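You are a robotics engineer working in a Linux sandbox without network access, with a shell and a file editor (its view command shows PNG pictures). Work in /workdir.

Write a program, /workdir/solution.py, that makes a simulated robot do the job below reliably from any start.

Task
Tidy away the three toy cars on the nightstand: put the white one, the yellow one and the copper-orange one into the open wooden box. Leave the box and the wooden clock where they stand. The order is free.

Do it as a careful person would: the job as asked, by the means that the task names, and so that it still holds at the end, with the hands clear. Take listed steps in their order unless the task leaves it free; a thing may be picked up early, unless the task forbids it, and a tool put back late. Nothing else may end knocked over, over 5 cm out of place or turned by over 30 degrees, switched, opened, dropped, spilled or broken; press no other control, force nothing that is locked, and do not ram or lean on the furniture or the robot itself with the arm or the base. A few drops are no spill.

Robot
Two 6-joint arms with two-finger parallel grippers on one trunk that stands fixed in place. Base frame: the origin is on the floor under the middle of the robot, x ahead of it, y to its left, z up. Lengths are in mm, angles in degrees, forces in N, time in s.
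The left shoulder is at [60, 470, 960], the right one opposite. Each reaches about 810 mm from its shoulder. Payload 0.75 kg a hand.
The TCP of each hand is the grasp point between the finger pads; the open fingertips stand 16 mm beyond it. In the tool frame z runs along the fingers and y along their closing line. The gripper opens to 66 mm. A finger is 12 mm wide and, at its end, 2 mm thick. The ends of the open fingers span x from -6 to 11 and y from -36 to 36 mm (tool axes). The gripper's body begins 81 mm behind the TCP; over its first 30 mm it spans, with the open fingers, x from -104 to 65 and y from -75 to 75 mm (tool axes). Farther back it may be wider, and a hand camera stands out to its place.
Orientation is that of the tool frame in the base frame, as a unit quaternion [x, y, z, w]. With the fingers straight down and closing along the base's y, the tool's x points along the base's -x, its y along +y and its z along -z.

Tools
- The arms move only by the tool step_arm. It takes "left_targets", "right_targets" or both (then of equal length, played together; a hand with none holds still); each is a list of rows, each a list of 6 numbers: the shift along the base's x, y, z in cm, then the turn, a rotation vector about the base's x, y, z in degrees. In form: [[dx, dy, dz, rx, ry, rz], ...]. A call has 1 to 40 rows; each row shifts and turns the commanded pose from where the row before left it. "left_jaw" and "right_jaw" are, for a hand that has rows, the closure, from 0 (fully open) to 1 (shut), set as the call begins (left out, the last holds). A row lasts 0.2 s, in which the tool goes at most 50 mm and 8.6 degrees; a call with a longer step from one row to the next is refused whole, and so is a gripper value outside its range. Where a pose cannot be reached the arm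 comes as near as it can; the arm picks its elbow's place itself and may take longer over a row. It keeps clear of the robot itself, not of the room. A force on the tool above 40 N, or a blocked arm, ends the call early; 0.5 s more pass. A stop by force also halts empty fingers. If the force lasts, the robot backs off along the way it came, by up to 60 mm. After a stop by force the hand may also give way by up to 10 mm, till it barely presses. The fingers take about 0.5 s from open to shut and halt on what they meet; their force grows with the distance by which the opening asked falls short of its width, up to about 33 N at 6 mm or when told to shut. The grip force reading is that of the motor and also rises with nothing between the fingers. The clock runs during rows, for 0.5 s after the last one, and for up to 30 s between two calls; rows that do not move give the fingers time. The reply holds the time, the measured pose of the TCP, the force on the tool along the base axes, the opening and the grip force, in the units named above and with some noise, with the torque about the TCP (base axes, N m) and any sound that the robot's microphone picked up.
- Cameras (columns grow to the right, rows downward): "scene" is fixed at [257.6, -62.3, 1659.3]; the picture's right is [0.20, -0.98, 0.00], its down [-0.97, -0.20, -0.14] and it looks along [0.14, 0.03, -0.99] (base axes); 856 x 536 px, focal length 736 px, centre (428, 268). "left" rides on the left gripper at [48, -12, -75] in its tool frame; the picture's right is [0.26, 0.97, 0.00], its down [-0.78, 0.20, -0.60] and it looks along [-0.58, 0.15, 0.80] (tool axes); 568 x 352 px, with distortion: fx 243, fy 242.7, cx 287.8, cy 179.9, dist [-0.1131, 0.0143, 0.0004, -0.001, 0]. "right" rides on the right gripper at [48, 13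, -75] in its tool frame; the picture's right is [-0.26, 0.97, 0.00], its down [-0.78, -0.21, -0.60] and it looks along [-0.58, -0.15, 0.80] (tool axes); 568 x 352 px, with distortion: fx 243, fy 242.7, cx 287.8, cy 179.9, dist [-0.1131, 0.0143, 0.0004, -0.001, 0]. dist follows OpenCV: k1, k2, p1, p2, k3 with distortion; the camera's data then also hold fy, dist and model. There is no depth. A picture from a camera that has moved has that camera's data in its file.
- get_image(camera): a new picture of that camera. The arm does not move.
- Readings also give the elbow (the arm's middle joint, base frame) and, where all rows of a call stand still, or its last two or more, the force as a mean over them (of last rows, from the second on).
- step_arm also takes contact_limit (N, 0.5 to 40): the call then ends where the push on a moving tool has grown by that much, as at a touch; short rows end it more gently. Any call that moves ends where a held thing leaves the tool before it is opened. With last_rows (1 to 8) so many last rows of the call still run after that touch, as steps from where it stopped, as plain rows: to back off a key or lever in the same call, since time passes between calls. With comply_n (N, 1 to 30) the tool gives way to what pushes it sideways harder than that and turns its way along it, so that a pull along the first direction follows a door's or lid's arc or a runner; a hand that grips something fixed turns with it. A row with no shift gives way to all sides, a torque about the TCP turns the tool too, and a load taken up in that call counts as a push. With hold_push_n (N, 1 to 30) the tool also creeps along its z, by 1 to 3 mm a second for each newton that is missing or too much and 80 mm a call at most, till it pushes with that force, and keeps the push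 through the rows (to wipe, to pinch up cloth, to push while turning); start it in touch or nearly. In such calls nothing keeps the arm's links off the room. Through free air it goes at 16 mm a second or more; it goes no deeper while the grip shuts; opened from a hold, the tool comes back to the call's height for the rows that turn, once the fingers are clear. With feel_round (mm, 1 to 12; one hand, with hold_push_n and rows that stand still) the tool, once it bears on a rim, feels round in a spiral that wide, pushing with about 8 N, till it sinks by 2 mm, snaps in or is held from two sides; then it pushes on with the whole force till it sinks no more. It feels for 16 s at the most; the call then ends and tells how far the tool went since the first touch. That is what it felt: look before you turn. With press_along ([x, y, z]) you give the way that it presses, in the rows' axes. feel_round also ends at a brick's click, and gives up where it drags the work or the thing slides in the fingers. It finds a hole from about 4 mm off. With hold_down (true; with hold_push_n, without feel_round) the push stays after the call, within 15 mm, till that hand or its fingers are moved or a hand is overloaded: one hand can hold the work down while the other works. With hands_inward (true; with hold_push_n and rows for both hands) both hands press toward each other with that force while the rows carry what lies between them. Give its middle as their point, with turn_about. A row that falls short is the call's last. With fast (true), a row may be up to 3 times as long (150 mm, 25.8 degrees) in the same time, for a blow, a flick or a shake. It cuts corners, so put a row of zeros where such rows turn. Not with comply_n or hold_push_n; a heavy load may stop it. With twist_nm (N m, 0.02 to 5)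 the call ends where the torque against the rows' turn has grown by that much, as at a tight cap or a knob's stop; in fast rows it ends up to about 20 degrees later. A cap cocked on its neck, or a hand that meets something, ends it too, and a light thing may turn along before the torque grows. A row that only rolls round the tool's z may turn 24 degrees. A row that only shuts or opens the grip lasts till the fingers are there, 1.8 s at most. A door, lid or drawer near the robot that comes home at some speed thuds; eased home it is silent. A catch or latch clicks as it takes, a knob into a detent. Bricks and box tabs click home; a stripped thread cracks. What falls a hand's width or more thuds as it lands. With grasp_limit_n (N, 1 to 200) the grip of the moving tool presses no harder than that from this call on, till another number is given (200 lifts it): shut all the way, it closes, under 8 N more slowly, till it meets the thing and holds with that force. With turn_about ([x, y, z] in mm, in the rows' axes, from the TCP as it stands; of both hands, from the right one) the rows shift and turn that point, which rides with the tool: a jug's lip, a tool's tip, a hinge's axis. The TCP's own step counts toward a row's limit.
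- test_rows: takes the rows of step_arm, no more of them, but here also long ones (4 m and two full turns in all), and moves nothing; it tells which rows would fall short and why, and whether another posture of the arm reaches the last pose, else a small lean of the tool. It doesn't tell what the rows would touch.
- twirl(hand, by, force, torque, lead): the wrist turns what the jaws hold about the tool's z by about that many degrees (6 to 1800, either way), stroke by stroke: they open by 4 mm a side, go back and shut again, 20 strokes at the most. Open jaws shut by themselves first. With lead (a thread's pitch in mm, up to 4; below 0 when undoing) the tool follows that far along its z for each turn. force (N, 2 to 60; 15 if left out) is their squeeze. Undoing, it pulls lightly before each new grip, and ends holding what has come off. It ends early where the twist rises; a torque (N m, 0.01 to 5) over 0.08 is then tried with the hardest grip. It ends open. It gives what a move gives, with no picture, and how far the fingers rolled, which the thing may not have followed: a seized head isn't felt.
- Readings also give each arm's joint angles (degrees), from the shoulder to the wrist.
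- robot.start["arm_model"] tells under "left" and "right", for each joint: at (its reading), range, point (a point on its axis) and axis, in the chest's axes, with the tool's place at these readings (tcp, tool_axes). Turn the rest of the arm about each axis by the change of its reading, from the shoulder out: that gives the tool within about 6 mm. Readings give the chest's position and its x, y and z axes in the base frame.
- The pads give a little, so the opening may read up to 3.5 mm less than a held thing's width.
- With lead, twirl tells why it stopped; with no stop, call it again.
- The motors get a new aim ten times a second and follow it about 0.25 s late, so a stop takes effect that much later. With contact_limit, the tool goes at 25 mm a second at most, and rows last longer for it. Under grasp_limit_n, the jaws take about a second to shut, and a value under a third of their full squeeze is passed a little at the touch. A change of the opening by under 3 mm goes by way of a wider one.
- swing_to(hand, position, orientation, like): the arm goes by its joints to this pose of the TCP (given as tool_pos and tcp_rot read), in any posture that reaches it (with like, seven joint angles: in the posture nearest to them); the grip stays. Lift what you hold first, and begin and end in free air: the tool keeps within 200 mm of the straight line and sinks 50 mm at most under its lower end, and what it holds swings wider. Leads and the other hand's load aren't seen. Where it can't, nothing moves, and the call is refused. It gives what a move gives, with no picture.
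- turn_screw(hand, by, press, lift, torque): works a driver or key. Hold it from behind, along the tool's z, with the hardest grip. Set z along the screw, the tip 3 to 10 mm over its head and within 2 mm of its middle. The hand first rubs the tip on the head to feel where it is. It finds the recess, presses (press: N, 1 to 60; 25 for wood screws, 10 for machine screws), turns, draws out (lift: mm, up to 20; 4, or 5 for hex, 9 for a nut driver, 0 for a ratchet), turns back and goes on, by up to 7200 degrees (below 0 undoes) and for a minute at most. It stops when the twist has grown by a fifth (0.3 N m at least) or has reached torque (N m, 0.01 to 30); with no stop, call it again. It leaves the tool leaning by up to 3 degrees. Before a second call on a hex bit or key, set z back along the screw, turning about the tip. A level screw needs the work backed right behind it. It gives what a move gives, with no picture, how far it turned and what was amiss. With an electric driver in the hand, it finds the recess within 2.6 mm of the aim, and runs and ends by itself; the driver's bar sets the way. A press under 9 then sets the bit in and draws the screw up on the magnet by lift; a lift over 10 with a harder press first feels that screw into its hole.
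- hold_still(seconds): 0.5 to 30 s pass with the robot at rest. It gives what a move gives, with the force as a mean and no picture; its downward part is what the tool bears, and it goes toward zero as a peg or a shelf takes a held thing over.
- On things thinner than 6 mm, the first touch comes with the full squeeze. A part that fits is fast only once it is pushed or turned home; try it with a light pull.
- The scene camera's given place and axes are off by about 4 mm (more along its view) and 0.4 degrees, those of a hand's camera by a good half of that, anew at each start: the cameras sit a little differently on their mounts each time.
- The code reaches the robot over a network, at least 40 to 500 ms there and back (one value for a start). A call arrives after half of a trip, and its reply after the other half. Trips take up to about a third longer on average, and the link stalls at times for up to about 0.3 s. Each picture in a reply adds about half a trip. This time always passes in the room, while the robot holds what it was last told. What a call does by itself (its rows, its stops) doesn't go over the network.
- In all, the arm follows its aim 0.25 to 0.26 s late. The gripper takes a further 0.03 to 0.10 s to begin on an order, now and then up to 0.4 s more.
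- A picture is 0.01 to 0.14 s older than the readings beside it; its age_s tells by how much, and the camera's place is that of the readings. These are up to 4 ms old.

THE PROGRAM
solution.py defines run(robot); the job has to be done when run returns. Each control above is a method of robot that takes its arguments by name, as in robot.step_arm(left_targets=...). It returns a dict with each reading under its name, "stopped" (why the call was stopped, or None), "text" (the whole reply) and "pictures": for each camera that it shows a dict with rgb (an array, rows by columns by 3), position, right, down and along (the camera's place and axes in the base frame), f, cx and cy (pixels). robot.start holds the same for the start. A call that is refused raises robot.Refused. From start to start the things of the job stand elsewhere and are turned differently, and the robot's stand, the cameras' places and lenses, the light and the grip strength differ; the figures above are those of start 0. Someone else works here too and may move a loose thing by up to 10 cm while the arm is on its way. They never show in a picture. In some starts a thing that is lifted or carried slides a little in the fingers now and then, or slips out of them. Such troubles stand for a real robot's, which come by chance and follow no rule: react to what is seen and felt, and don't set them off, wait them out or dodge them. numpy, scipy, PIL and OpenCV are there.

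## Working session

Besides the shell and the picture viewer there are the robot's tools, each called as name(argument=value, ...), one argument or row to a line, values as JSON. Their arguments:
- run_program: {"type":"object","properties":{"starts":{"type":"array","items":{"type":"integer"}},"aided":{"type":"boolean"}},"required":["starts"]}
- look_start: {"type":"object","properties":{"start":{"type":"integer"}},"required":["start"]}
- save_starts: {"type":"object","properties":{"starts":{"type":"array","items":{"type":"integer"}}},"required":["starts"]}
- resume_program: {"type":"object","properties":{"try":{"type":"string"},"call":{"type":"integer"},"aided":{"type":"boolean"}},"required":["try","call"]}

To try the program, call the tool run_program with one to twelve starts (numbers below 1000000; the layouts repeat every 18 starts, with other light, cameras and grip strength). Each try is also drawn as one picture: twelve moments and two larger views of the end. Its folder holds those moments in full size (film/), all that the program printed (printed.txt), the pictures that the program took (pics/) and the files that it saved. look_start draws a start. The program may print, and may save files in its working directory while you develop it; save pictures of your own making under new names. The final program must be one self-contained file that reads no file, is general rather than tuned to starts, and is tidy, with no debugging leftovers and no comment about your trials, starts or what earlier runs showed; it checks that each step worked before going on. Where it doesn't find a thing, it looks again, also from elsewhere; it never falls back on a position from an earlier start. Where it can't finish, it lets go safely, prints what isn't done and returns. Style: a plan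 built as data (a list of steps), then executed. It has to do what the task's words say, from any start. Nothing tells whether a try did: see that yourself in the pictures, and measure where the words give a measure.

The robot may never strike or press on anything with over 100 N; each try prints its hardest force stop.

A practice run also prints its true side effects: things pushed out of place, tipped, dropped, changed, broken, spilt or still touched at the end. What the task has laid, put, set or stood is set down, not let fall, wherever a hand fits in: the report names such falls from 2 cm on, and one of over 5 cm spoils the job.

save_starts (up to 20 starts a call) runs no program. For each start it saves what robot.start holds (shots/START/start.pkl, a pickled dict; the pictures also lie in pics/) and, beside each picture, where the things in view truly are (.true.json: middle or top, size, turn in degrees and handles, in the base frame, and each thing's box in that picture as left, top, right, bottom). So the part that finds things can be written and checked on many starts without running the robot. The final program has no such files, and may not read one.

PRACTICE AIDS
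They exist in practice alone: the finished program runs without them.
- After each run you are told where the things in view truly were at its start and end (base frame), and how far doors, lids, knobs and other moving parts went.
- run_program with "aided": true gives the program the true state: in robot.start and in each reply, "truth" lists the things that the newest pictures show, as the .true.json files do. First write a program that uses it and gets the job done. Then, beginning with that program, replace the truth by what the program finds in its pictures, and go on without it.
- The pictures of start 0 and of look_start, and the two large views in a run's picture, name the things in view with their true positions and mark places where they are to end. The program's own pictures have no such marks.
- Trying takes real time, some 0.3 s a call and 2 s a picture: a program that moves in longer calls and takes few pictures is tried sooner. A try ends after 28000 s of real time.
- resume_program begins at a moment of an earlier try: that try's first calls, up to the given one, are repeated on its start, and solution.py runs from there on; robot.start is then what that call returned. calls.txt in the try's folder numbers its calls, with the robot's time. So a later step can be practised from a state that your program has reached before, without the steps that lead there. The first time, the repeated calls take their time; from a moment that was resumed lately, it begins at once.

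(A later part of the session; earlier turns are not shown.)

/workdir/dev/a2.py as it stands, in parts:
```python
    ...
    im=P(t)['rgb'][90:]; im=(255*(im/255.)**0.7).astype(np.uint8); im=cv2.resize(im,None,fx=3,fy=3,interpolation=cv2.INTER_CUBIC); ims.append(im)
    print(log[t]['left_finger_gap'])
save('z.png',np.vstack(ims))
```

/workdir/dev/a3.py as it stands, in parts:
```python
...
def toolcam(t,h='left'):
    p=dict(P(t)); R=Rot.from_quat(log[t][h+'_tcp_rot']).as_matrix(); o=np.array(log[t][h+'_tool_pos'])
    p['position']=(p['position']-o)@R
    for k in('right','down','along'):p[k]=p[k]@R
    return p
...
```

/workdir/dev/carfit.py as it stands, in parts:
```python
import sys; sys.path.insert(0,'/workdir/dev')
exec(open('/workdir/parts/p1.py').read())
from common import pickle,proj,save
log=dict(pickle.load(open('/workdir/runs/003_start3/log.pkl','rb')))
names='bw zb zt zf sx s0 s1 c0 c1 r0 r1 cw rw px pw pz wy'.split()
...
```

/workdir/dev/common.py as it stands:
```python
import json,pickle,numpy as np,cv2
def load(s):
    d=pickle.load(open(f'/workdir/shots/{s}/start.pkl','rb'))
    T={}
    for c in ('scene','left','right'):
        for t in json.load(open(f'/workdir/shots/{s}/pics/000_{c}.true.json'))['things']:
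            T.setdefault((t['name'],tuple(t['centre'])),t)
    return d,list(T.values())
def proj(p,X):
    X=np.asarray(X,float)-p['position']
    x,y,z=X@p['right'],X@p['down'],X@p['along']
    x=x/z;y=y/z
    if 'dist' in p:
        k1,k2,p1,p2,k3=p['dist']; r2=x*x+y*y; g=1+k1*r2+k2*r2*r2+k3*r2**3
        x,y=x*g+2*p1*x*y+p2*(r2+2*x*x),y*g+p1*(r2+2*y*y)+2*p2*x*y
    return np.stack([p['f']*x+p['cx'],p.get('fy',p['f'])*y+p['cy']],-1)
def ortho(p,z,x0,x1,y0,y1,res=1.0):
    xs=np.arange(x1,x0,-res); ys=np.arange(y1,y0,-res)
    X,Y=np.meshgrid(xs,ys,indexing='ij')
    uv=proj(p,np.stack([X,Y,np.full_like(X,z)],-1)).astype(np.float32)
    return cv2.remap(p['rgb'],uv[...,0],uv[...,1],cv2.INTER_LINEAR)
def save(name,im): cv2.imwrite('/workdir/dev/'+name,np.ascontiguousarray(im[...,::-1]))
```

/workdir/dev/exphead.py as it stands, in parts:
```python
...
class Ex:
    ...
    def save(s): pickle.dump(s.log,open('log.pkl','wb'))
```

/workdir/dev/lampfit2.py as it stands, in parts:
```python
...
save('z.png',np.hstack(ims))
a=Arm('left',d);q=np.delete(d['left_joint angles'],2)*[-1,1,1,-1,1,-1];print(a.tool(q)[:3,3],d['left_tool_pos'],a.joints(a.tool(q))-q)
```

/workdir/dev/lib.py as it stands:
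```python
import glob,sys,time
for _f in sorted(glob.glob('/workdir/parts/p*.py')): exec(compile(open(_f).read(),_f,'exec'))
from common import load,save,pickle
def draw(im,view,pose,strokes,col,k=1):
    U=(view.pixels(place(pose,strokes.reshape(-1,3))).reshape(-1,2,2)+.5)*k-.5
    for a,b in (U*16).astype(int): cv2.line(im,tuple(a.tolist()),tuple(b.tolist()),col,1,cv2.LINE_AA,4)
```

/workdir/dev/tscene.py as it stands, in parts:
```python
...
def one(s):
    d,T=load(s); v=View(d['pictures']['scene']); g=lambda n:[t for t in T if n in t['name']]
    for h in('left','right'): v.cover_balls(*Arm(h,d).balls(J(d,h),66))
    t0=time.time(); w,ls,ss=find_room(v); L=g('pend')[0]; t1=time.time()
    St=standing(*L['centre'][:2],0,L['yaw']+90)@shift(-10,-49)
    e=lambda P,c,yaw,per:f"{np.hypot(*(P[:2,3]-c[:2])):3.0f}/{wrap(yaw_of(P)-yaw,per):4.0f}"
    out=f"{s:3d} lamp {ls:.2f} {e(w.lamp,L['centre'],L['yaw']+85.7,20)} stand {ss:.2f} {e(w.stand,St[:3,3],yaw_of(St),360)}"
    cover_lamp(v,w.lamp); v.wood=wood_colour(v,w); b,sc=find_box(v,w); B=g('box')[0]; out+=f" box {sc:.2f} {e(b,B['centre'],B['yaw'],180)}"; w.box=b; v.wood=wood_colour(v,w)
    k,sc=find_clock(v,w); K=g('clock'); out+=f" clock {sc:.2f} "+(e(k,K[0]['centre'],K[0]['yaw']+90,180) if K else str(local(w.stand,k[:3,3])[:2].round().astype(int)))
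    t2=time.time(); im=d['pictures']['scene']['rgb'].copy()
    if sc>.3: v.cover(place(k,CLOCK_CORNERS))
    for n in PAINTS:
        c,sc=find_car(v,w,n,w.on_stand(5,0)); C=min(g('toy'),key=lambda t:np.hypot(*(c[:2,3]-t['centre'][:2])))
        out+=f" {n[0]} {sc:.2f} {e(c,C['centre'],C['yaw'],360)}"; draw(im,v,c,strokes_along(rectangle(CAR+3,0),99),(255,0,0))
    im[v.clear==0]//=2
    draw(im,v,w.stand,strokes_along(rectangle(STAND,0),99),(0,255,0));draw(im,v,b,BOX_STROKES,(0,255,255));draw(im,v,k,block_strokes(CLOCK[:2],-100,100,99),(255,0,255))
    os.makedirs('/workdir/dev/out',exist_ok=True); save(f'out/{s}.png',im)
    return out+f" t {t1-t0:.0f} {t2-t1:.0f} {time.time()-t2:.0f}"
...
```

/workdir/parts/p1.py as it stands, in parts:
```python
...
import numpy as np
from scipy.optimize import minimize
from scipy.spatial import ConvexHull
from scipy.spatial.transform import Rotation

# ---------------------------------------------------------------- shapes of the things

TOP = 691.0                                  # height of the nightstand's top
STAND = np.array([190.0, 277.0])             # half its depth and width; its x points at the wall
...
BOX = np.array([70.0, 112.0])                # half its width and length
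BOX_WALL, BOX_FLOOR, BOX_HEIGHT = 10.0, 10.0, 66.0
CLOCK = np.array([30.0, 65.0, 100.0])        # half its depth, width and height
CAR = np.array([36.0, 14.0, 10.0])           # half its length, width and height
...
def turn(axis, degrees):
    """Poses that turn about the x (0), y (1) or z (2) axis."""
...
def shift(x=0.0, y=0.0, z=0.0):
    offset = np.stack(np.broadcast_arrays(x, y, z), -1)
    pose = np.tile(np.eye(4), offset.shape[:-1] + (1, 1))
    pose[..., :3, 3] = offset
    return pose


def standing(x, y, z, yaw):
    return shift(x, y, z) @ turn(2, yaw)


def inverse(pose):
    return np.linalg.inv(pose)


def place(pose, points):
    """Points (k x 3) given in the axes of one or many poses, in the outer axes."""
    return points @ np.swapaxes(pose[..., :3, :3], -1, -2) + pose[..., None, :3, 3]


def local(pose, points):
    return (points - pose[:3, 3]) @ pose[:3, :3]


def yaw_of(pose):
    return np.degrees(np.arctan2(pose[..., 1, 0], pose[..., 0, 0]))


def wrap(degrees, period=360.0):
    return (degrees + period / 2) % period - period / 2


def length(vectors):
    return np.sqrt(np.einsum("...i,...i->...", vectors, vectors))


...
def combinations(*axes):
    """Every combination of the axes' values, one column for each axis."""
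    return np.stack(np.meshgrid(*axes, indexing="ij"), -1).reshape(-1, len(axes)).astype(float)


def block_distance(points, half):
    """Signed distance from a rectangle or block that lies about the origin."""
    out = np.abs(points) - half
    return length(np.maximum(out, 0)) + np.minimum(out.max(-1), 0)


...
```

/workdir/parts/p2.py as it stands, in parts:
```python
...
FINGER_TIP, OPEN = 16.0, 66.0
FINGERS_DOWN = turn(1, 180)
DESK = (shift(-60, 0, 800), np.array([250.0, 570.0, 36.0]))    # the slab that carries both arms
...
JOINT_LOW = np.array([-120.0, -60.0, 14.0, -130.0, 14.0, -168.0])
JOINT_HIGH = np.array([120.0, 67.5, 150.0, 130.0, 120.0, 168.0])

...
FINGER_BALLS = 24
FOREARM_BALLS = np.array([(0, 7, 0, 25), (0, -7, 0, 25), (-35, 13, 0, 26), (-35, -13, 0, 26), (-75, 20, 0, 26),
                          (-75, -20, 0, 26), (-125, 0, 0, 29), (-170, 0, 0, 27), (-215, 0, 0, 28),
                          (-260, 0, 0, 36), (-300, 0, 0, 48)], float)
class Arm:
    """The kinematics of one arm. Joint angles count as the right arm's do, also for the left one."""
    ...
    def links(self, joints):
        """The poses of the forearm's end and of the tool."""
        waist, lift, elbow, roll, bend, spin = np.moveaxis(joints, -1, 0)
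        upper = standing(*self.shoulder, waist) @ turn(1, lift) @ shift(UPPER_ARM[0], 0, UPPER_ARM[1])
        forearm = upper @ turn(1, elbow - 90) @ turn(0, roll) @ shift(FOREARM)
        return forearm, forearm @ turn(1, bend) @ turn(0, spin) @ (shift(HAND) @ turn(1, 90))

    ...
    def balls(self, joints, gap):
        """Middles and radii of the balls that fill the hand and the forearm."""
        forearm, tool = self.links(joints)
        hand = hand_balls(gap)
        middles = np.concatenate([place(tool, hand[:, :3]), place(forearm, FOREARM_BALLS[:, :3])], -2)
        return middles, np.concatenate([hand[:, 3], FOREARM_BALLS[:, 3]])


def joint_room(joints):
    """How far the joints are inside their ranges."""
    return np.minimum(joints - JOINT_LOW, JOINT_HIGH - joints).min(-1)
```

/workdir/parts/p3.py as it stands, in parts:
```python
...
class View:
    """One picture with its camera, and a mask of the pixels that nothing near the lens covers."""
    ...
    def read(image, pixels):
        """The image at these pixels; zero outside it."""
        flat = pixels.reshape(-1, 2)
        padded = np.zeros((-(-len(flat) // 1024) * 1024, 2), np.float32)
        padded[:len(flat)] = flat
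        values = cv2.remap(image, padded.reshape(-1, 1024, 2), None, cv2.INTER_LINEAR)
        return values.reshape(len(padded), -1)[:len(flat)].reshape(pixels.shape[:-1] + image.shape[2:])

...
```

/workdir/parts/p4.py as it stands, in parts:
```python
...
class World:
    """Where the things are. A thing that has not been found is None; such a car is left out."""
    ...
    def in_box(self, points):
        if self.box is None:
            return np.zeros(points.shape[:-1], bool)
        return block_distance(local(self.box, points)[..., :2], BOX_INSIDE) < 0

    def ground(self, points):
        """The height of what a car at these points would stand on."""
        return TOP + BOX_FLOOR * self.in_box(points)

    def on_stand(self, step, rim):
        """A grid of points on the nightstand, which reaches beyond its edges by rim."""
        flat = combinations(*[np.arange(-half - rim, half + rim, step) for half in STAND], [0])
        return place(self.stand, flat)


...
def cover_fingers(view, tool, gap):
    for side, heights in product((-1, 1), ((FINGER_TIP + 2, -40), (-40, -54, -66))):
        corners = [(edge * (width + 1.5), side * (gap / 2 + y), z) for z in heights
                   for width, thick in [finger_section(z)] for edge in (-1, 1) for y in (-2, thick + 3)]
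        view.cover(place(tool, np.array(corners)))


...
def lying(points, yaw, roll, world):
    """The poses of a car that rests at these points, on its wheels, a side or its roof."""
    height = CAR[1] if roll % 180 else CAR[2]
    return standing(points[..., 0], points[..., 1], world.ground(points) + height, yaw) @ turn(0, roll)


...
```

View /workdir/start0/pics/000_scene.png

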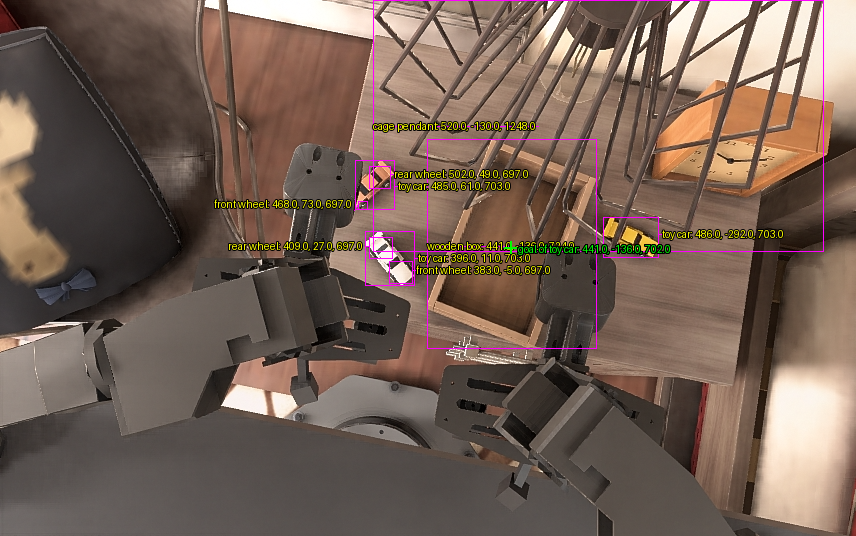

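View /workdir/runs/003_start3/film.png

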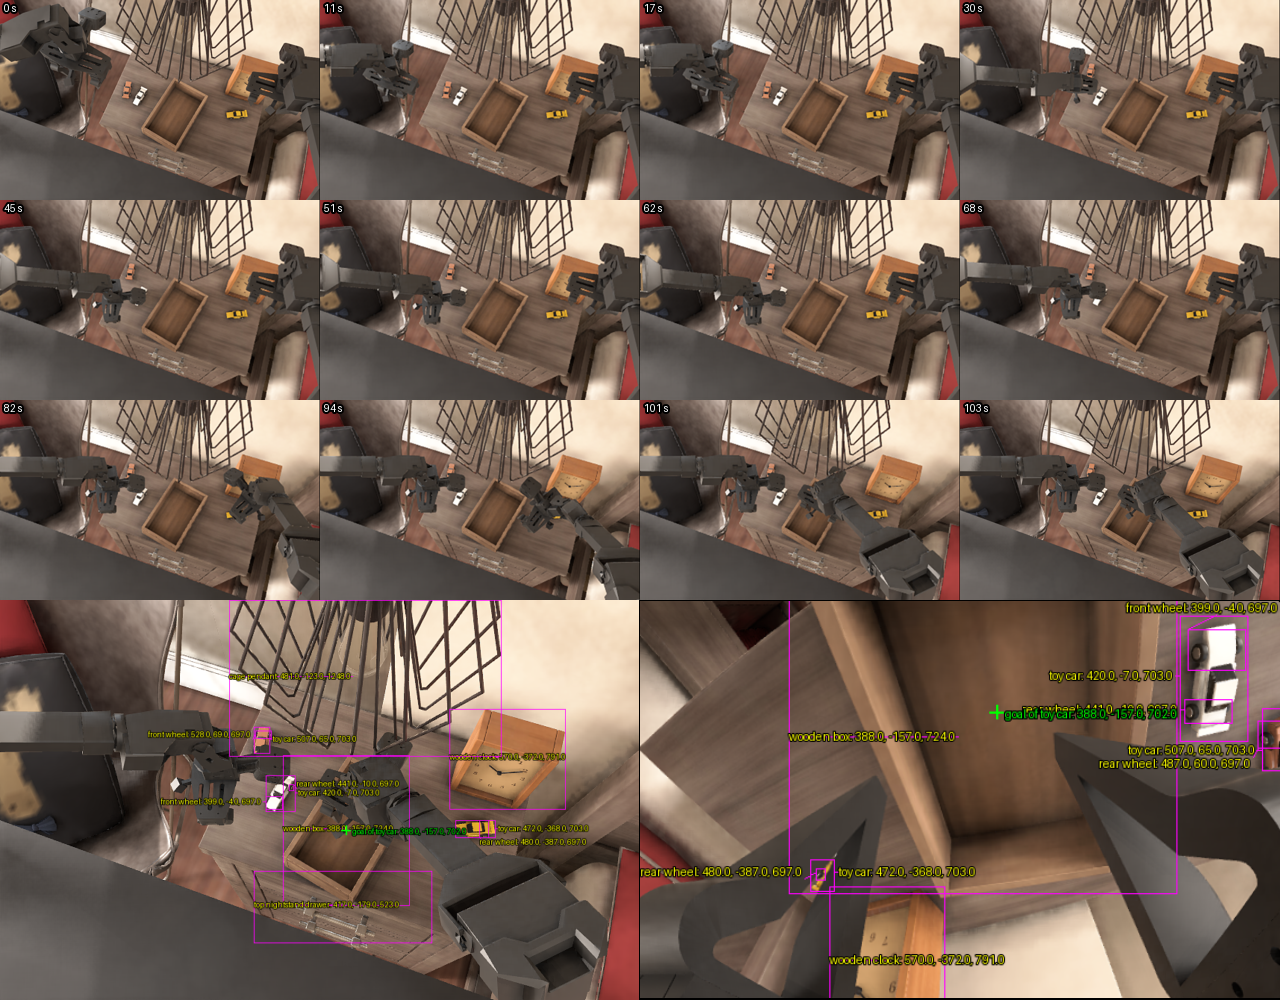

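```bash
cd /workdir; cat > parts/p5.py <<'EOF'
# ---------------------------------------------------------------- keeping clear

LAMP_OUTLINE = np.array([(0, 1005), (97, 1005), (158, 1148), (37, 1450)], float)        # radius, z
WALL = (shift(STAND[0] + 510), np.array([500.0, 3000.0, 3000.0]))                       # in the nightstand's axes
BEDPOST = (shift(130, -STAND[1] - 185), np.array([70.0, 80.0, 3000.0]))
CAR_BALLS = combinations((-23, -8, 8, 23), [0], [0])
MM_PER_DEGREE = np.array([8.0, 8.0, 6.0, 2.5, 3.5, 1.2])
TOO_RISKY = 0.75


def lamp_distance(points):
    radius, height = np.hypot(points[..., 0], points[..., 1]), points[..., 2]
    distance, inside = np.inf, True
    for (r, z), (dr, dz) in zip(LAMP_OUTLINE.tolist(), np.diff(LAMP_OUTLINE, axis=0).tolist()):
        along = np.clip(((radius - r) * dr + (height - z) * dz) / (dr * dr + dz * dz), 0, 1)
        distance = np.minimum(distance, np.hypot(radius - r - along * dr, height - z - along * dz))
        inside = inside & ((radius - r) * dz < (height - z) * dr)
    return np.where(inside, -distance, distance)


def box_distance(points):
    """Signed distance from the walls of the box."""
    beside = np.abs(block_distance(points[..., :2], BOX - BOX_WALL / 2))
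    return block_distance(np.stack([beside, points[..., 2]], -1), np.array([BOX_WALL / 2, BOX_HEIGHT]))


class Space:
    """The room as one arm has to mind it. A risk is near 0 in free air and about 1 at a touch."""

    def __init__(self, world, arm, other_balls, without=None):
        self.world, self.arm, self.other_balls = world, arm, other_balls
        back_strip = world.stand @ shift(STAND[0] - 70), np.array([70.0, STAND[1], 2 * CLOCK[2]])
        self.blocks = [(*DESK, 8.0), (*(back_strip if world.clock is None else (world.clock, CLOCK)), 9.0)]
        self.blocks += [(world.stand @ pose, half, 10.0) for pose, half in (WALL, BEDPOST)]
        self.blocks += [(pose, CAR, 3.0) for name, pose in world.cars.items() if name != without]

    def distances(self, points):
        """For each obstacle: the points' distances from it, and the distance over which its risk fades."""
        yield lamp_distance(local(self.world.lamp, points)), 12.0
        if self.world.box is not None:
            yield box_distance(local(self.world.box, points)), 5.0
        for pose, half, fade in self.blocks:
            yield block_distance(local(pose, points), half), fade
        for middle, radius in zip(*self.other_balls):
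            yield length(points - middle) - radius, 10.0

    def ball_risk(self, middles, radii, airborne, caution=1.0):
        """The risk of sets of balls; the airborne ones among them have to clear the ground as well."""
        height = np.where(airborne, middles[..., 2] - self.world.ground(middles), np.inf)
        terms = [*self.distances(middles), (height, 6.0)]
        return np.sqrt(sum(np.exp(np.minimum(2 * (radii - d) / (fade * caution), 60)).sum(-1) for d, fade in terms))

    def risk(self, joints, gap, load=None, landing=False, caution=1.0):
        """The risk of postures; load is the pose of a held car in the tool's axes."""
        middles, radii = self.arm.balls(joints, gap)
        airborne = np.arange(len(radii)) >= FINGER_BALLS * landing
        risk = np.exp(np.minimum(-1.5 - joint_room(joints), 30))
        if load is not None:
            car = place(self.arm.tool(joints) @ load, CAR_BALLS)
            overhang = block_distance(local(self.world.stand, car.mean(-2))[..., :2], STAND)
            risk = risk + self.ball_risk(car, CAR[1], not landing, caution) + 0.2 * expit(overhang / 15)
        return risk + self.ball_risk(middles, radii, airborne, caution)

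    def rate(self, tools, gap):
        """The greatest risk along each of many short moves, given as one array of poses for each stage."""
        joints = self.arm.joints(np.array(tools)).reshape(len(tools), -1, 6)
        risks = np.where(joint_room(joints).min(0) > 0, 0.0, np.inf)
        for stage in joints:
            left = np.flatnonzero(risks < 2 * TOO_RISKY)
            for some in np.array_split(left, 1 + len(left) // 400):
                risks[some] = np.maximum(risks[some], self.risk(stage[some], gap, landing=True))
        return risks.reshape(tools[0].shape[:-2])

    def raised(self, tools, height, lean):
        """The tool higher up, and leaning so that the wrist comes down toward the shoulder."""
        x, y, z = np.moveaxis(tools[..., :3, 3], -1, 0)
        bearing = np.degrees(np.arctan2(y - self.arm.shoulder[1], x - self.arm.shoulder[0]))
        return standing(x, y, z + height, bearing) @ turn(1, -lean) @ turn(2, -bearing) @ shift(-x, -y, -z) @ tools

    def route(self, start, goal, gap, load=None):
        """A smooth path of postures that keeps clear of everything, or None."""
        def via(joints, height, lean):
            found = self.arm.joints(self.raised(self.arm.tool(joints), height, lean))
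            return np.clip(joints + wrap(found - joints), JOINT_LOW, JOINT_HIGH)

        def toll(joints):
            return np.log1p(self.risk(joints, gap, load, caution=1.4))

        def cost(free, span):
            knots = np.vstack([start * MM_PER_DEGREE, free.reshape(-1, 6), goal * MM_PER_DEGREE])
            tolls = toll((spline @ knots + probes) / MM_PER_DEGREE)
            steps, stiffness = np.diff(knots, axis=0), 0.03 * (len(knots) - 1) / span
            slope = span * spline.T @ ((tolls[1:] - tolls[0]).T / 0.05) / len(spline)
            slope = slope[1:-1] - 2 * stiffness * np.diff(steps, axis=0)
            return span * tolls[0].mean() + stiffness * (steps ** 2).sum(), slope.ravel()

        spline, probes = spline_matrix(40), 0.05 * np.eye(7, 6, -1)[:, None]
        ways = [(0, 0), (50, 10), (90, 10), (90, 30), (-90, 20)]
        seeds = []
        for first, second, tuck in product(ways, ways, (0, 1)):
            ends = via(start, *first), via(goal, *second)
            corners = np.array([start, ends[0], np.mean(ends, 0) + tuck * np.array([0, -20, 25, 0, 0, 0]), ends[1], goal])
            seeds.append(np.column_stack([np.interp(range(10), (0, 2, 4.5, 7, 9), joint) for joint in corners.T]))
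        seeds = np.array(seeds + [np.linspace(start, goal, 10)])
        spans = length(np.diff(seeds, axis=1) * MM_PER_DEGREE).sum(1) + 20
        bearable = max(TOO_RISKY, 1.1 * self.risk(np.array([start, goal]), gap, load).max())
        found = []
        for index in np.argsort(spans * (toll(spline @ seeds).mean(1) + 0.03))[[0, 2, 6, 14]]:
            fit = minimize(cost, (seeds[index, 1:-1] * MM_PER_DEGREE).ravel(), (spans[index],), "L-BFGS-B", jac=True,
                           options={"maxfun": 70})
            path = spline_matrix(160) @ np.vstack([start, fit.x.reshape(-1, 6) / MM_PER_DEGREE, goal])
            found.append((self.risk(path, gap, load).max() / bearable, path))
            if found[-1][0] < 0.25 or found[-1][0] < 0.95 * (bearable > TOO_RISKY):
                break
        peak, path = min(found, key=lambda entry: entry[0])
        return path if peak <= 1 else None


def spline_matrix(samples):
    """Turns ten knots into so many samples of a smooth curve from the first knot to the last."""
    return BSpline(np.clip(np.arange(-3, 11), 0, 7), np.eye(10), 3)(np.linspace(0, 7, samples))


# ---------------------------------------------------------------- choosing where to take and leave a car

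GRIP_POINT = 8.0                             # where on the fingers a car is held, as z of the tool
PICK_GAP, RELEASE_GAP = 50.0, 39.0
STANDOFF = 60.0                              # the hand first looks at a car from this far back
TILTS = np.arange(-50.0, 51.0, 10.0)
PITCH_COST = np.where(np.abs(TILTS - TILTS[:, None]) > 20, np.inf, 0.05 * (np.abs(TILTS - TILTS[:, None]) / 10) ** 3)
RELAY_COST = 0.15


def gripping(points, yaw, tilt, roll, gap):
    """Poses of the tool whose fingers straddle these points of the ground, the lowest tip touching it."""
    lean = turn(2, yaw) @ turn(0, roll) @ turn(1, -tilt) @ FINGERS_DOWN @ shift(0, 0, -GRIP_POINT)
    lowest = place(lean, combinations((-6, 6), (-gap / 2, gap / 2), [FINGER_TIP]))[..., 2].min(-1)
    return shift(points[..., 0], points[..., 1], points[..., 2] - lowest) @ lean


def footing(world, poses):
    """The points of the ground under these poses."""
    points = poses[..., :3, 3].copy()
    points[..., 2] = world.ground(points)
    return points


def approach_risk(space, tools):
    return space.rate([tools @ shift(0, 0, -back) for back in (0, STANDOFF / 2, STANDOFF)], PICK_GAP)


def grips(space, car):
    """Poses of the tool that take this car, and their costs; the first axis runs over TILTS."""
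    flip, skew, roll = combinations((0, 180), np.arange(-30, 31, 7.5), np.arange(-12, 13, 6)).T
    tilt = TILTS[:, None]
    tools = gripping(footing(space.world, car), yaw_of(car) + flip + skew, tilt, roll, PICK_GAP)
    awkward = 0.25 * (skew / 30) ** 2 + 0.3 * (roll / 12) ** 2 + 0.06 * (tilt / 50) ** 2
    return tools, approach_risk(space, tools) + awkward


def spot_risk(space, spots):
    """The risk of a car that stands at these poses, of touching something or of being near an edge."""
    overhang = block_distance(local(space.world.stand, spots[:, :3, 3])[:, :2], STAND - 40)
    return space.ball_risk(place(spots, CAR_BALLS), CAR[1], False, 1.2) + np.exp(np.minimum(overhang / 10, 9))


def rests(space, spots):
    """Poses of the tool that leave a car at these spots, and their costs; the first axis runs over TILTS."""
    tools = gripping(footing(space.world, spots), yaw_of(spots), TILTS[:, None], 0.0, RELEASE_GAP)
    stages = [tools, space.raised(tools, 35, 5), space.raised(tools, 75, 15)]
    return tools, space.rate(stages, RELEASE_GAP) + spot_risk(space, spots)


def with_pitch(costs):
    """Costs for each tilt of the set-down, turned into costs for each tilt of the grip."""
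    return (PITCH_COST[..., None] + costs).min(1)


def free_spots(space, poses):
    return poses[spot_risk(space, poses) < TOO_RISKY]


def box_spots(space):
    x, y, yaw = combinations(np.arange(-30, 31, 10), np.arange(-72, 73, 9), np.arange(0, 360, 15)).T
    return free_spots(space, space.world.box @ standing(x, y, BOX_FLOOR + CAR[2], yaw))


def crowding(spots, costs, to_come):
    """For each spot in the box, what the cars still to come will cost if a car stands there."""
    if not to_come:
        return np.zeros(len(spots))
    best = np.argsort(costs)[:700]
    outline = np.vstack([combinations((-36, -18, 0, 18, 36), (-14, 14), [0]), combinations((-9, 9), (-27, 27), [0])])
    points = place(spots[best], outline)
    pair = np.array([np.exp(-block_distance(local(spot, points)[..., :2], CAR[:2]).min(-1) / 3) for spot in spots[best]])
    pair = np.where(pair < 1, pair, 9.0)
    second = pair + costs[best]
    if to_come > 1:
        choice = np.argsort(second, axis=1)[:, :60:3]
        second = np.take_along_axis(second, choice, 1) + (second[:, None] + pair[choice]).min(-1)
    extra = np.full(len(spots), 9.0)
    extra[best] = np.minimum(second.min(1), 9.0)
    return extra - extra.min()


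@dataclass
class Move:
    """One car taken by one hand and left elsewhere."""
    cost: float
    car: str
    hand: str
    tilt: int                                # as an index into TILTS
    grip: np.ndarray
    rest: np.ndarray
    into_box: bool


def best_move(car, hand, grip_options, rest_options, into_box):
    (grip_tools, grip_costs), (rest_tools, rest_costs) = grip_options, rest_options
    totals = grip_costs.min(1)[:, None] + PITCH_COST + rest_costs.min(1)
    take, leave = np.unravel_index(totals.argmin(), totals.shape)
    return Move(totals.min(), car, hand, take, grip_tools[take, grip_costs[take].argmin()],
                rest_tools[leave, rest_costs[leave].argmin()], into_box)


def box_rests(spaces, to_come):
    """For each hand, the ways to leave a car in the box that keep room for the cars still to come."""
    spots = box_spots(next(iter(spaces.values())))
    options = {hand: rests(space, spots) for hand, space in spaces.items()}
    extra = crowding(spots, np.min([costs.min(0) for _, costs in options.values()], 0), to_come)
    return {hand: (tools, costs + extra) for hand, (tools, costs) in options.items()}


def relay_rests(spaces, in_box):
    """For each hand, the ways to leave a car on the nightstand, at the cost of boxing it from there."""
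    world = next(iter(spaces.values())).world
    points = world.on_stand(25, -45)
    spots = lying(points[~world.in_box(points)][:, None], np.arange(0, 180, 20), 0, world).reshape(-1, 4, 4)
    spots = spots[spot_risk(next(iter(spaces.values())), spots) < 0.1]
    spots = np.concatenate([spots, spots @ turn(2, 180)])
    options, onward = {}, np.inf
    for hand, space in spaces.items():
        tools = gripping(footing(world, spots), yaw_of(spots), TILTS[:, None], 0.0, PICK_GAP)
        costs = approach_risk(space, tools) + 0.06 * (TILTS[:, None] / 50) ** 2
        options[hand] = tools, costs + spot_risk(space, spots)
        boxing = costs + with_pitch(in_box[hand][1].min(1, keepdims=True))
        onward = np.minimum(onward, boxing.reshape(-1, len(spots) // 2).min(0))
    return {hand: (tools, costs + np.tile(onward, 2) + RELAY_COST) for hand, (tools, costs) in options.items()}
EOF
python - <<'EOF'
import re
p='/workdir/parts/p1.py'; s=open(p).read()
s=s.replace("from scipy.optimize import minimize\n","from scipy.interpolate import BSpline\nfrom scipy.optimize import minimize\n")
s=s.replace("from scipy.spatial.transform import Rotation\n","from scipy.spatial.transform import Rotation\nfrom scipy.special import expit\n")
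s=s.replace('''    out = np.abs(points) - half
    return length(np.maximum(out, 0)) + np.minimum(out.max(-1), 0)
''','''    out = np.array([np.abs(points[..., axis]) - size for axis, size in enumerate(half)])
    return np.sqrt((np.maximum(out, 0) ** 2).sum(0)) + np.minimum(out.max(0), 0)
''')
open(p,'w').write(s)
p='/workdir/parts/p2.py'; s=open(p).read()
s=s.replace("130.0, 120.0, 168.0])","130.0, 102.0, 168.0])")
s=s.replace('''        return middles, np.concatenate([hand[:, 3], FOREARM_BALLS[:, 3]])
''','''        return middles, np.concatenate([hand[:, 3], FOREARM_BALLS[:, 3]])

    def bulk(self, joints):
        """A few large balls that hold the hand and the forearm, for the other arm to keep clear of."""
        forearm, tool = self.links(joints)
        middles = np.vstack([place(tool, np.array([(0, 0, -30), (-15, 0, -105)])),
                             place(forearm, combinations((-30, -150, -270), [0], [0]))])
        return middles, np.array([60.0, 98.0, 60.0, 60.0, 65.0])
''')
open(p,'w').write(s)
EOF
cat > dev/tplan.py <<'EOF'
from lib import *
CLK={0:(666,-320),1:(616,-400),6:(666,-330),9:(680,90)}
def J(d,h): return np.delete(d[h+'_joint angles'],2)*([-1,1,1,-1,1,-1] if h=='left' else 1)
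def true_world(s):
    d,T=load(s); g=lambda n:[t for t in T if n in t['name']]
    L=g('pend')[0]; B=g('box')[0]; K=g('clock'); K=K[0]['centre'] if K else [*CLK[s%18],791]
    St=standing(*L['centre'][:2],TOP,L['yaw']+90)@shift(-10,-49)
    w=World(standing(*L['centre'][:2],0,0),St,standing(*B['centre'][:2],TOP,B['yaw']),standing(*K[:2],TOP+100,L['yaw']+90))
    w.cars={f'c{i}':standing(*c['centre'][:2],TOP+10,c['yaw']) for i,c in enumerate(g('toy'))}
    return d,w
def clr(sp,q,gap,load=None):
    m,r=sp.arm.balls(q,gap)
    if load is not None: m=np.concatenate([m,place(sp.arm.tool(q)@load,CAR_BALLS)],-2); r=np.r_[r,[14]*4]
    D=[(d-r).min() for d,f in sp.distances(m)]
    return f"lamp {D[0]:3.0f} box {D[1]:3.0f} desk {D[2]:3.0f} clk {D[3]:3.0f} wall {min(D[4:6]):3.0f} car {min(D[6:-5]+[999]):3.0f} arm {min(D[-5:]):3.0f} room {joint_room(q).min():4.1f}"
def one(s):
    d,w=true_world(s); arms={h:Arm(h,d) for h in('left','right')}; out=[f'=== {s}']
    park={'left':np.array([0,-35,125,0,88,0.]),'right':np.array([-30,-35,125,0,88,0.])}
    oth={'left':'right','right':'left'}
    S=lambda h,wo=None:Space(w,arms[h],arms[oth[h]].bulk(park[oth[h]]),wo)
    for it in range(7):
        todo=[n for n,c in w.cars.items() if not w.in_box(c[:3,3])]
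        if not todo: break
        t0=time.time()
        inb=box_rests({h:S(h) for h in arms},len(todo)-1); t1=time.time()
        G={(n,h):grips(S(h,n),w.cars[n]) for n in todo for h in arms}
        mv=[best_move(n,h,G[n,h],inb[h],True) for n,h in G]; m=min(mv,key=lambda m:m.cost); t2=time.time()
        floor=min(c.min() for _,c in inb.values())
        if m.cost>floor+.35:
            rr=relay_rests({h:S(h) for h in arms},inb)
            mv+=[best_move(n,h,G[n,h],rr[h],False) for n,h in G]; m=min(mv,key=lambda m:m.cost)
        t3=time.time()
        if not np.isfinite(m.cost): out.append('  STUCK'); break
        a=arms[m.hand]; sp=S(m.hand,m.car)
        load=inverse(gripping(np.zeros(3),0.,TILTS[m.tilt],0.,28))@shift(0,0,10)
        ang=lambda T,c:(np.degrees(np.arcsin(-T[2,0]/np.hypot(T[2,0],T[2,2]))),np.degrees(np.arcsin(T[2,1])),wrap(np.degrees(np.arctan2(T[1,1],T[0,1]))-90-yaw_of(c),180))
        car2=lying((m.rest@shift(0,0,8))[:3,3],np.degrees(np.arctan2(m.rest[1,1],m.rest[0,1]))-90,0,w)
        out.append(f"  {m.car} {w.cars[m.car][:2,3].round()} {m.hand} {'BOX' if m.into_box else 'relay'} cost {m.cost:.2f} floor {floor:.2f} tilt/roll/skew {np.round(ang(m.grip,w.cars[m.car]))} -> {np.round(ang(m.rest,car2))[:1]} at {(local(w.box,car2[:3,3]) if m.into_box else car2[:3,3])[:2].round()} yaw {wrap(yaw_of(car2)-yaw_of(w.box),180):.0f} t {t1-t0:.1f} {t2-t1:.1f} {t3-t2:.1f}")
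        out.append('      grip '+clr(sp,a.joints(m.grip@shift(0,0,-np.arange(0,61,10.))),PICK_GAP))
        out.append('      rest '+clr(sp,a.joints(shift(0,0,np.array([0,20.]))@m.rest),RELEASE_GAP,load))
        if ROUTES:
          for tag,q0,q1,gap,ld,spp in(('go',park[m.hand],a.joints(m.grip@shift(0,0,-60)),PICK_GAP,None,S(m.hand)),('carry',a.joints(shift(0,0,25)@m.grip),a.joints(shift(0,0,18)@m.rest),28,load,sp),('back',a.joints(shift(0,0,30)@m.rest),park[m.hand],RELEASE_GAP,None,sp)):
            t0=time.time(); p=spp.route(q0,q1,gap,ld)
            out.append(f'      {tag:5s}'+('NONE' if p is None else clr(spp,p,gap,ld)+f' len {length(np.diff(a.tool(p)[:,:3,3],axis=0)).sum():.0f} zmax {a.tool(p)[:,2,3].max():.0f} peak {spp.risk(p,gap,ld).max():.2f}')+f' t {time.time()-t0:.1f}')
        w.cars[m.car]=car2
    return '\n'.join(out)
ROUTES='-r' in sys.argv
if __name__=='__main__':
    from multiprocessing import Pool
    for o in Pool(2).imap(one,[int(a) for a in sys.argv[1:] if a!='-r'] or range(18)): print(o,flush=True)
EOF
cd dev; export OMP_NUM_THREADS=1 OPENBLAS_NUM_THREADS=1; time python tplan.py -r 0 3
```

```text
=== 0
  c2 [ 486. -292.] right BOX cost 0.33 floor 0.32 tilt/roll/skew [-20.   0.   0.] -> [-20.] at [0. 0.] yaw 0 t 3.2 0.4 0.0
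      grip lamp 123 box  60 desk 207 clk  82 wall 150 car 262 arm 731 room 16.8
      rest lamp  39 box  12 desk 168 clk 142 wall 199 car  93 arm 577 room 16.1
      go   lamp 123 box  86 desk 175 clk  87 wall 110 car  39 arm 731 room 14.0 len 474 zmax 1040 peak 0.00 t 0.8
      carrylamp  34 box  21 desk 168 clk  75 wall 149 car  94 arm 578 room 17.9 len 300 zmax 817 peak 0.28 t 8.3
      back lamp  31 box  18 desk 168 clk  99 wall 120 car 108 arm 572 room 14.0 len 626 zmax 1040 peak 0.10 t 1.3
  c0 [396.  11.] right BOX cost 0.52 floor 0.37 tilt/roll/skew [-10.   6.  -8.] -> [-10.] at [10. 54.] yaw 45 t 1.1 0.2 0.0
      grip lamp  74 box  16 desk  86 clk 293 wall 270 car  72 arm 386 room  5.7
      rest lamp  34 box  13 desk 139 clk 167 wall 233 car  10 arm 537 room 20.6
      go   lamp  74 box  36 desk  64 clk 269 wall 203 car  44 arm 380 room  7.7 len 711 zmax 1040 peak 0.00 t 1.8
      carrylamp  33 box  15 desk  73 clk 165 wall 219 car  11 arm 360 room  7.0 len 304 zmax 826 peak 0.32 t 7.2
      back lamp  25 box  19 desk 139 clk 150 wall 141 car  24 arm 532 room 14.0 len 588 zmax 1040 peak 0.18 t 1.6
  c1 [485.  61.] left relay cost 0.64 floor 0.37 tilt/roll/skew [10.  0.  0.] -> [10.] at [415.  14.] yaw -80 t 0.4 0.1 1.5
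      grip lamp 107 box  77 desk 180 clk 268 wall 145 car 123 arm 573 room  5.9
      rest lamp 105 box  23 desk 142 clk 282 wall 204 car  57 arm 513 room  5.4
      go   lamp 106 box 102 desk 195 clk 276 wall 128 car  42 arm 573 room 14.0 len 602 zmax 1041 peak 0.00 t 0.6
      carrylamp  84 box  34 desk 145 clk 264 wall 129 car  70 arm 510 room  7.6 len 166 zmax 775 peak 0.28 t 6.6
      back lamp  96 box  32 desk 145 clk 282 wall 144 car  70 arm 509 room  9.0 len 654 zmax 1041 peak 0.01 t 0.6
  c1 [415.  14.] right BOX cost 0.44 floor 0.37 tilt/roll/skew [-20.   0.   0.] -> [-20.] at [ 10. -54.] yaw -15 t 0.3 0.1 0.0
      grip lamp  97 box  15 desk  59 clk 307 wall 264 car  50 arm 375 room  3.2
      rest lamp  21 box   8 desk 217 clk 102 wall 155 car   7 arm 589 room 17.6
      go   lamp  86 box  34 desk  58 clk 234 wall 174 car  39 arm 373 room 12.3 len 749 zmax 1040 peak 0.00 t 1.7
      carrylamp  22 box  14 desk  74 clk 102 wall 155 car  10 arm 376 room  6.4 len 351 zmax 827 peak 0.41 t 7.1
      back lamp  16 box  15 desk 174 clk  73 wall 118 car  21 arm 585 room 14.0 len 627 zmax 1040 peak 0.35 t 5.7
=== 3
  c2 [ 472. -368.] right BOX cost 0.60 floor 0.37 tilt/roll/skew [-20.   0.  15.] -> [-20.] at [0. 0.] yaw 0 t 3.5 0.4 0.0
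      grip lamp  68 box  19 desk 168 clk  21 wall 141 car 234 arm 671 room 18.8
      rest lamp  45 box  12 desk 114 clk 123 wall 203 car 102 arm 583 room  7.5
      go   lamp  68 box  53 desk 109 clk  35 wall 115 car  37 arm 671 room 14.0 len 452 zmax 1040 peak 0.03 t 0.9
      carrylamp  41 box  18 desk 100 clk  21 wall 141 car 103 arm 583 room  7.0 len 412 zmax 819 peak 0.28 t 7.0
      back lamp  39 box  21 desk 114 clk  73 wall 118 car 132 arm 579 room 10.7 len 561 zmax 1040 peak 0.05 t 1.6
  c1 [430.  48.] left relay cost 0.76 floor 0.41 tilt/roll/skew [10.  6.  0.] -> [10.] at [340.  14.] yaw -38 t 1.1 0.2 1.0
      grip lamp  94 box  96 desk 147 clk 305 wall 142 car  11 arm 563 room  4.3
      rest lamp 101 box  22 desk  74 clk 300 wall 243 car  19 arm 480 room  8.6
      go   lamp  94 box 118 desk 162 clk 311 wall 120 car  43 arm 563 room 10.7 len 594 zmax 1043 peak 0.00 t 0.6
      carrylamp  73 box  36 desk  74 clk 273 wall 151 car  19 arm 481 room  7.3 len 161 zmax 777 peak 0.28 t 7.3
      back lamp  88 box  45 desk  74 clk 300 wall 147 car  27 arm 477 room 12.2 len 627 zmax 1040 peak 0.01 t 0.7
  c1 [340.  14.] right BOX cost 0.43 floor 0.41 tilt/roll/skew [10.  0.  0.] -> [10.] at [-0. 54.] yaw -30 t 1.1 0.3 0.0
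      grip lamp  55 box  22 desk  69 clk 299 wall 243 car  16 arm 385 room 11.7
      rest lamp  14 box   9 desk 172 clk  91 wall 148 car   8 arm 570 room 18.3
      go   lamp  55 box  27 desk  52 clk 128 wall 122 car  42 arm 383 room 14.0 len 715 zmax 1040 peak 0.01 t 1.6
      carryNONE t 7.3
      back lamp   7 box   8 desk 118 clk  52 wall 113 car  22 arm 566 room 14.0 len 580 zmax 1040 peak 0.75 t 5.7
  c0 [420.  -7.] right BOX cost 0.35 floor 0.27 tilt/roll/skew [20.  0. -0.] -> [10.] at [-10. -54.] yaw 45 t 0.3 0.1 0.0
      grip lamp  47 box  26 desk 115 clk 273 wall 172 car  71 arm 384 room  4.8
      rest lamp  35 box  13 desk  83 clk 185 wall 242 car  10 arm 500 room 23.1
      go   lamp  47 box  27 desk  65 clk 123 wall 120 car  39 arm 378 room 13.2 len 728 zmax 1040 peak 0.02 t 1.7
      carrylamp  32 box  16 desk  50 clk 185 wall 172 car  13 arm 346 room  7.9 len 336 zmax 830 peak 0.39 t 7.0
      back lamp  29 box  17 desk  77 clk 152 wall 144 car  24 arm 496 room 14.0 len 568 zmax 1040 peak 0.15 t 1.4
real	0m52.539s
user	1m40.735s
sys	0m0.877s
```

```bash
cd /workdir/dev; cat > fing.py <<'EOF'
from lib import *
log=pickle.load(open('/workdir/runs/003_start3/log.pkl','rb'))
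ims=[];last=None
for tag,r in log:
    if 'left_tool_pos' in r: last=r
    if tag.startswith('pic'):
        cam=list(r['pictures'])[0]; print(tag,cam,last['left_finger_gap'],last['left_tool_pos'],r['pictures'][cam].get('age_s'),[k for k in r if k!='pictures'])
        if cam=='scene': continue
        v=View(r['pictures'][cam]); T=np.eye(4); T[:3,:3]=Rotation.from_quat(last[cam+'_tcp_rot']).as_matrix(); T[:3,3]=last[cam+'_tool_pos']
        cover_fingers(v,T,last[cam+'_finger_gap']); im=np.clip(r['pictures'][cam]['rgb']*1.4,0,255).astype(np.uint8)
        cs,_=cv2.findContours((v.clear==0).astype(np.uint8),cv2.RETR_LIST,cv2.CHAIN_APPROX_NONE); cv2.drawContours(im,cs,-1,(0,255,0),1); cv2.putText(im,tag,(5,15),0,.5,(255,255,0)); ims.append(im)
ims=ims[:15]
while len(ims)%3: ims.append(ims[0]*0)
save('z.png',np.vstack([np.hstack(ims[i:i+3]) for i in range(0,len(ims),3)]))
EOF
python fing.py
```

```text
pic_jaw0.2 left 52.7 [296.7, 123.0, 896.0] 0.05 ['stopped', 'text', 'taken', 'truth']
pic_jaw0.35 left 42.9 [296.6, 123.2, 896.1] 0.035 ['stopped', 'text', 'taken', 'truth']
pic_jaw0.6 left 26.4 [296.3, 123.3, 896.4] 0.055 ['stopped', 'text', 'taken', 'truth']
pic_jaw1.0 left 0.1 [296.3, 123.4, 896.5] 0.039 ['stopped', 'text', 'taken', 'truth']
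pic_jaw0.0 left 65.9 [296.4, 123.3, 896.5] 0.027 ['stopped', 'text', 'taken', 'truth']
pic_c1 left 65.9 [415.5, 63.2, 833.2] 0.043 ['stopped', 'text', 'taken', 'truth']
pic_c2 left 65.9 [427.5, 49.5, 791.7] 0.052 ['stopped', 'text', 'taken', 'truth']
pic_c3 left 65.9 [429.9, 46.9, 766.6] 0.039 ['stopped', 'text', 'taken', 'truth']
pic_c4 left 65.9 [427.9, 49.3, 737.7] 0.035 ['stopped', 'text', 'taken', 'truth']
pic_c5 left 65.9 [414.7, 58.9, 763.3] 0.056 ['stopped', 'text', 'taken', 'truth']
pic_c6 left 65.9 [415.4, 52.7, 772.4] 0.039 ['stopped', 'text', 'taken', 'truth']
pic_c7 left 65.9 [414.5, 9.6, 771.4] 0.031 ['stopped', 'text', 'taken', 'truth']
pic_c8 left 65.9 [326.1, 50.3, 775.9] 0.042 ['stopped', 'text', 'taken', 'truth']
pic_r0 right 66.1 [326.6, 46.2, 822.9] 0.042 ['stopped', 'text', 'taken', 'truth']
pic_r1 right 66.1 [327.3, 45.4, 824.8] 0.026 ['stopped', 'text', 'taken', 'truth']
pic_r2 right 66.1 [327.8, 45.1, 826.0] 0.049 ['stopped', 'text', 'taken', 'truth']
pic_r2b right 66.1 [328.0, 44.8, 826.9] 0.035 ['stopped', 'text', 'taken', 'truth']
pic_r3 right 66.1 [328.3, 44.7, 827.8] 0.04 ['stopped', 'text', 'taken', 'truth']
pic_r4 right 66.1 [328.4, 44.3, 828.6] 0.025 ['stopped', 'text', 'taken', 'truth']
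pic_r5 right 66.1 [328.8, 44.3, 829.2] 0.026 ['stopped', 'text', 'taken', 'truth']
pic_r6 right 66.1 [328.9, 44.3, 830.2] 0.035 ['stopped', 'text', 'taken', 'truth']
pic scene 66.1 [328.9, 44.3, 830.2] 0.12 ['stopped', 'text', 'taken', 'truth']
```

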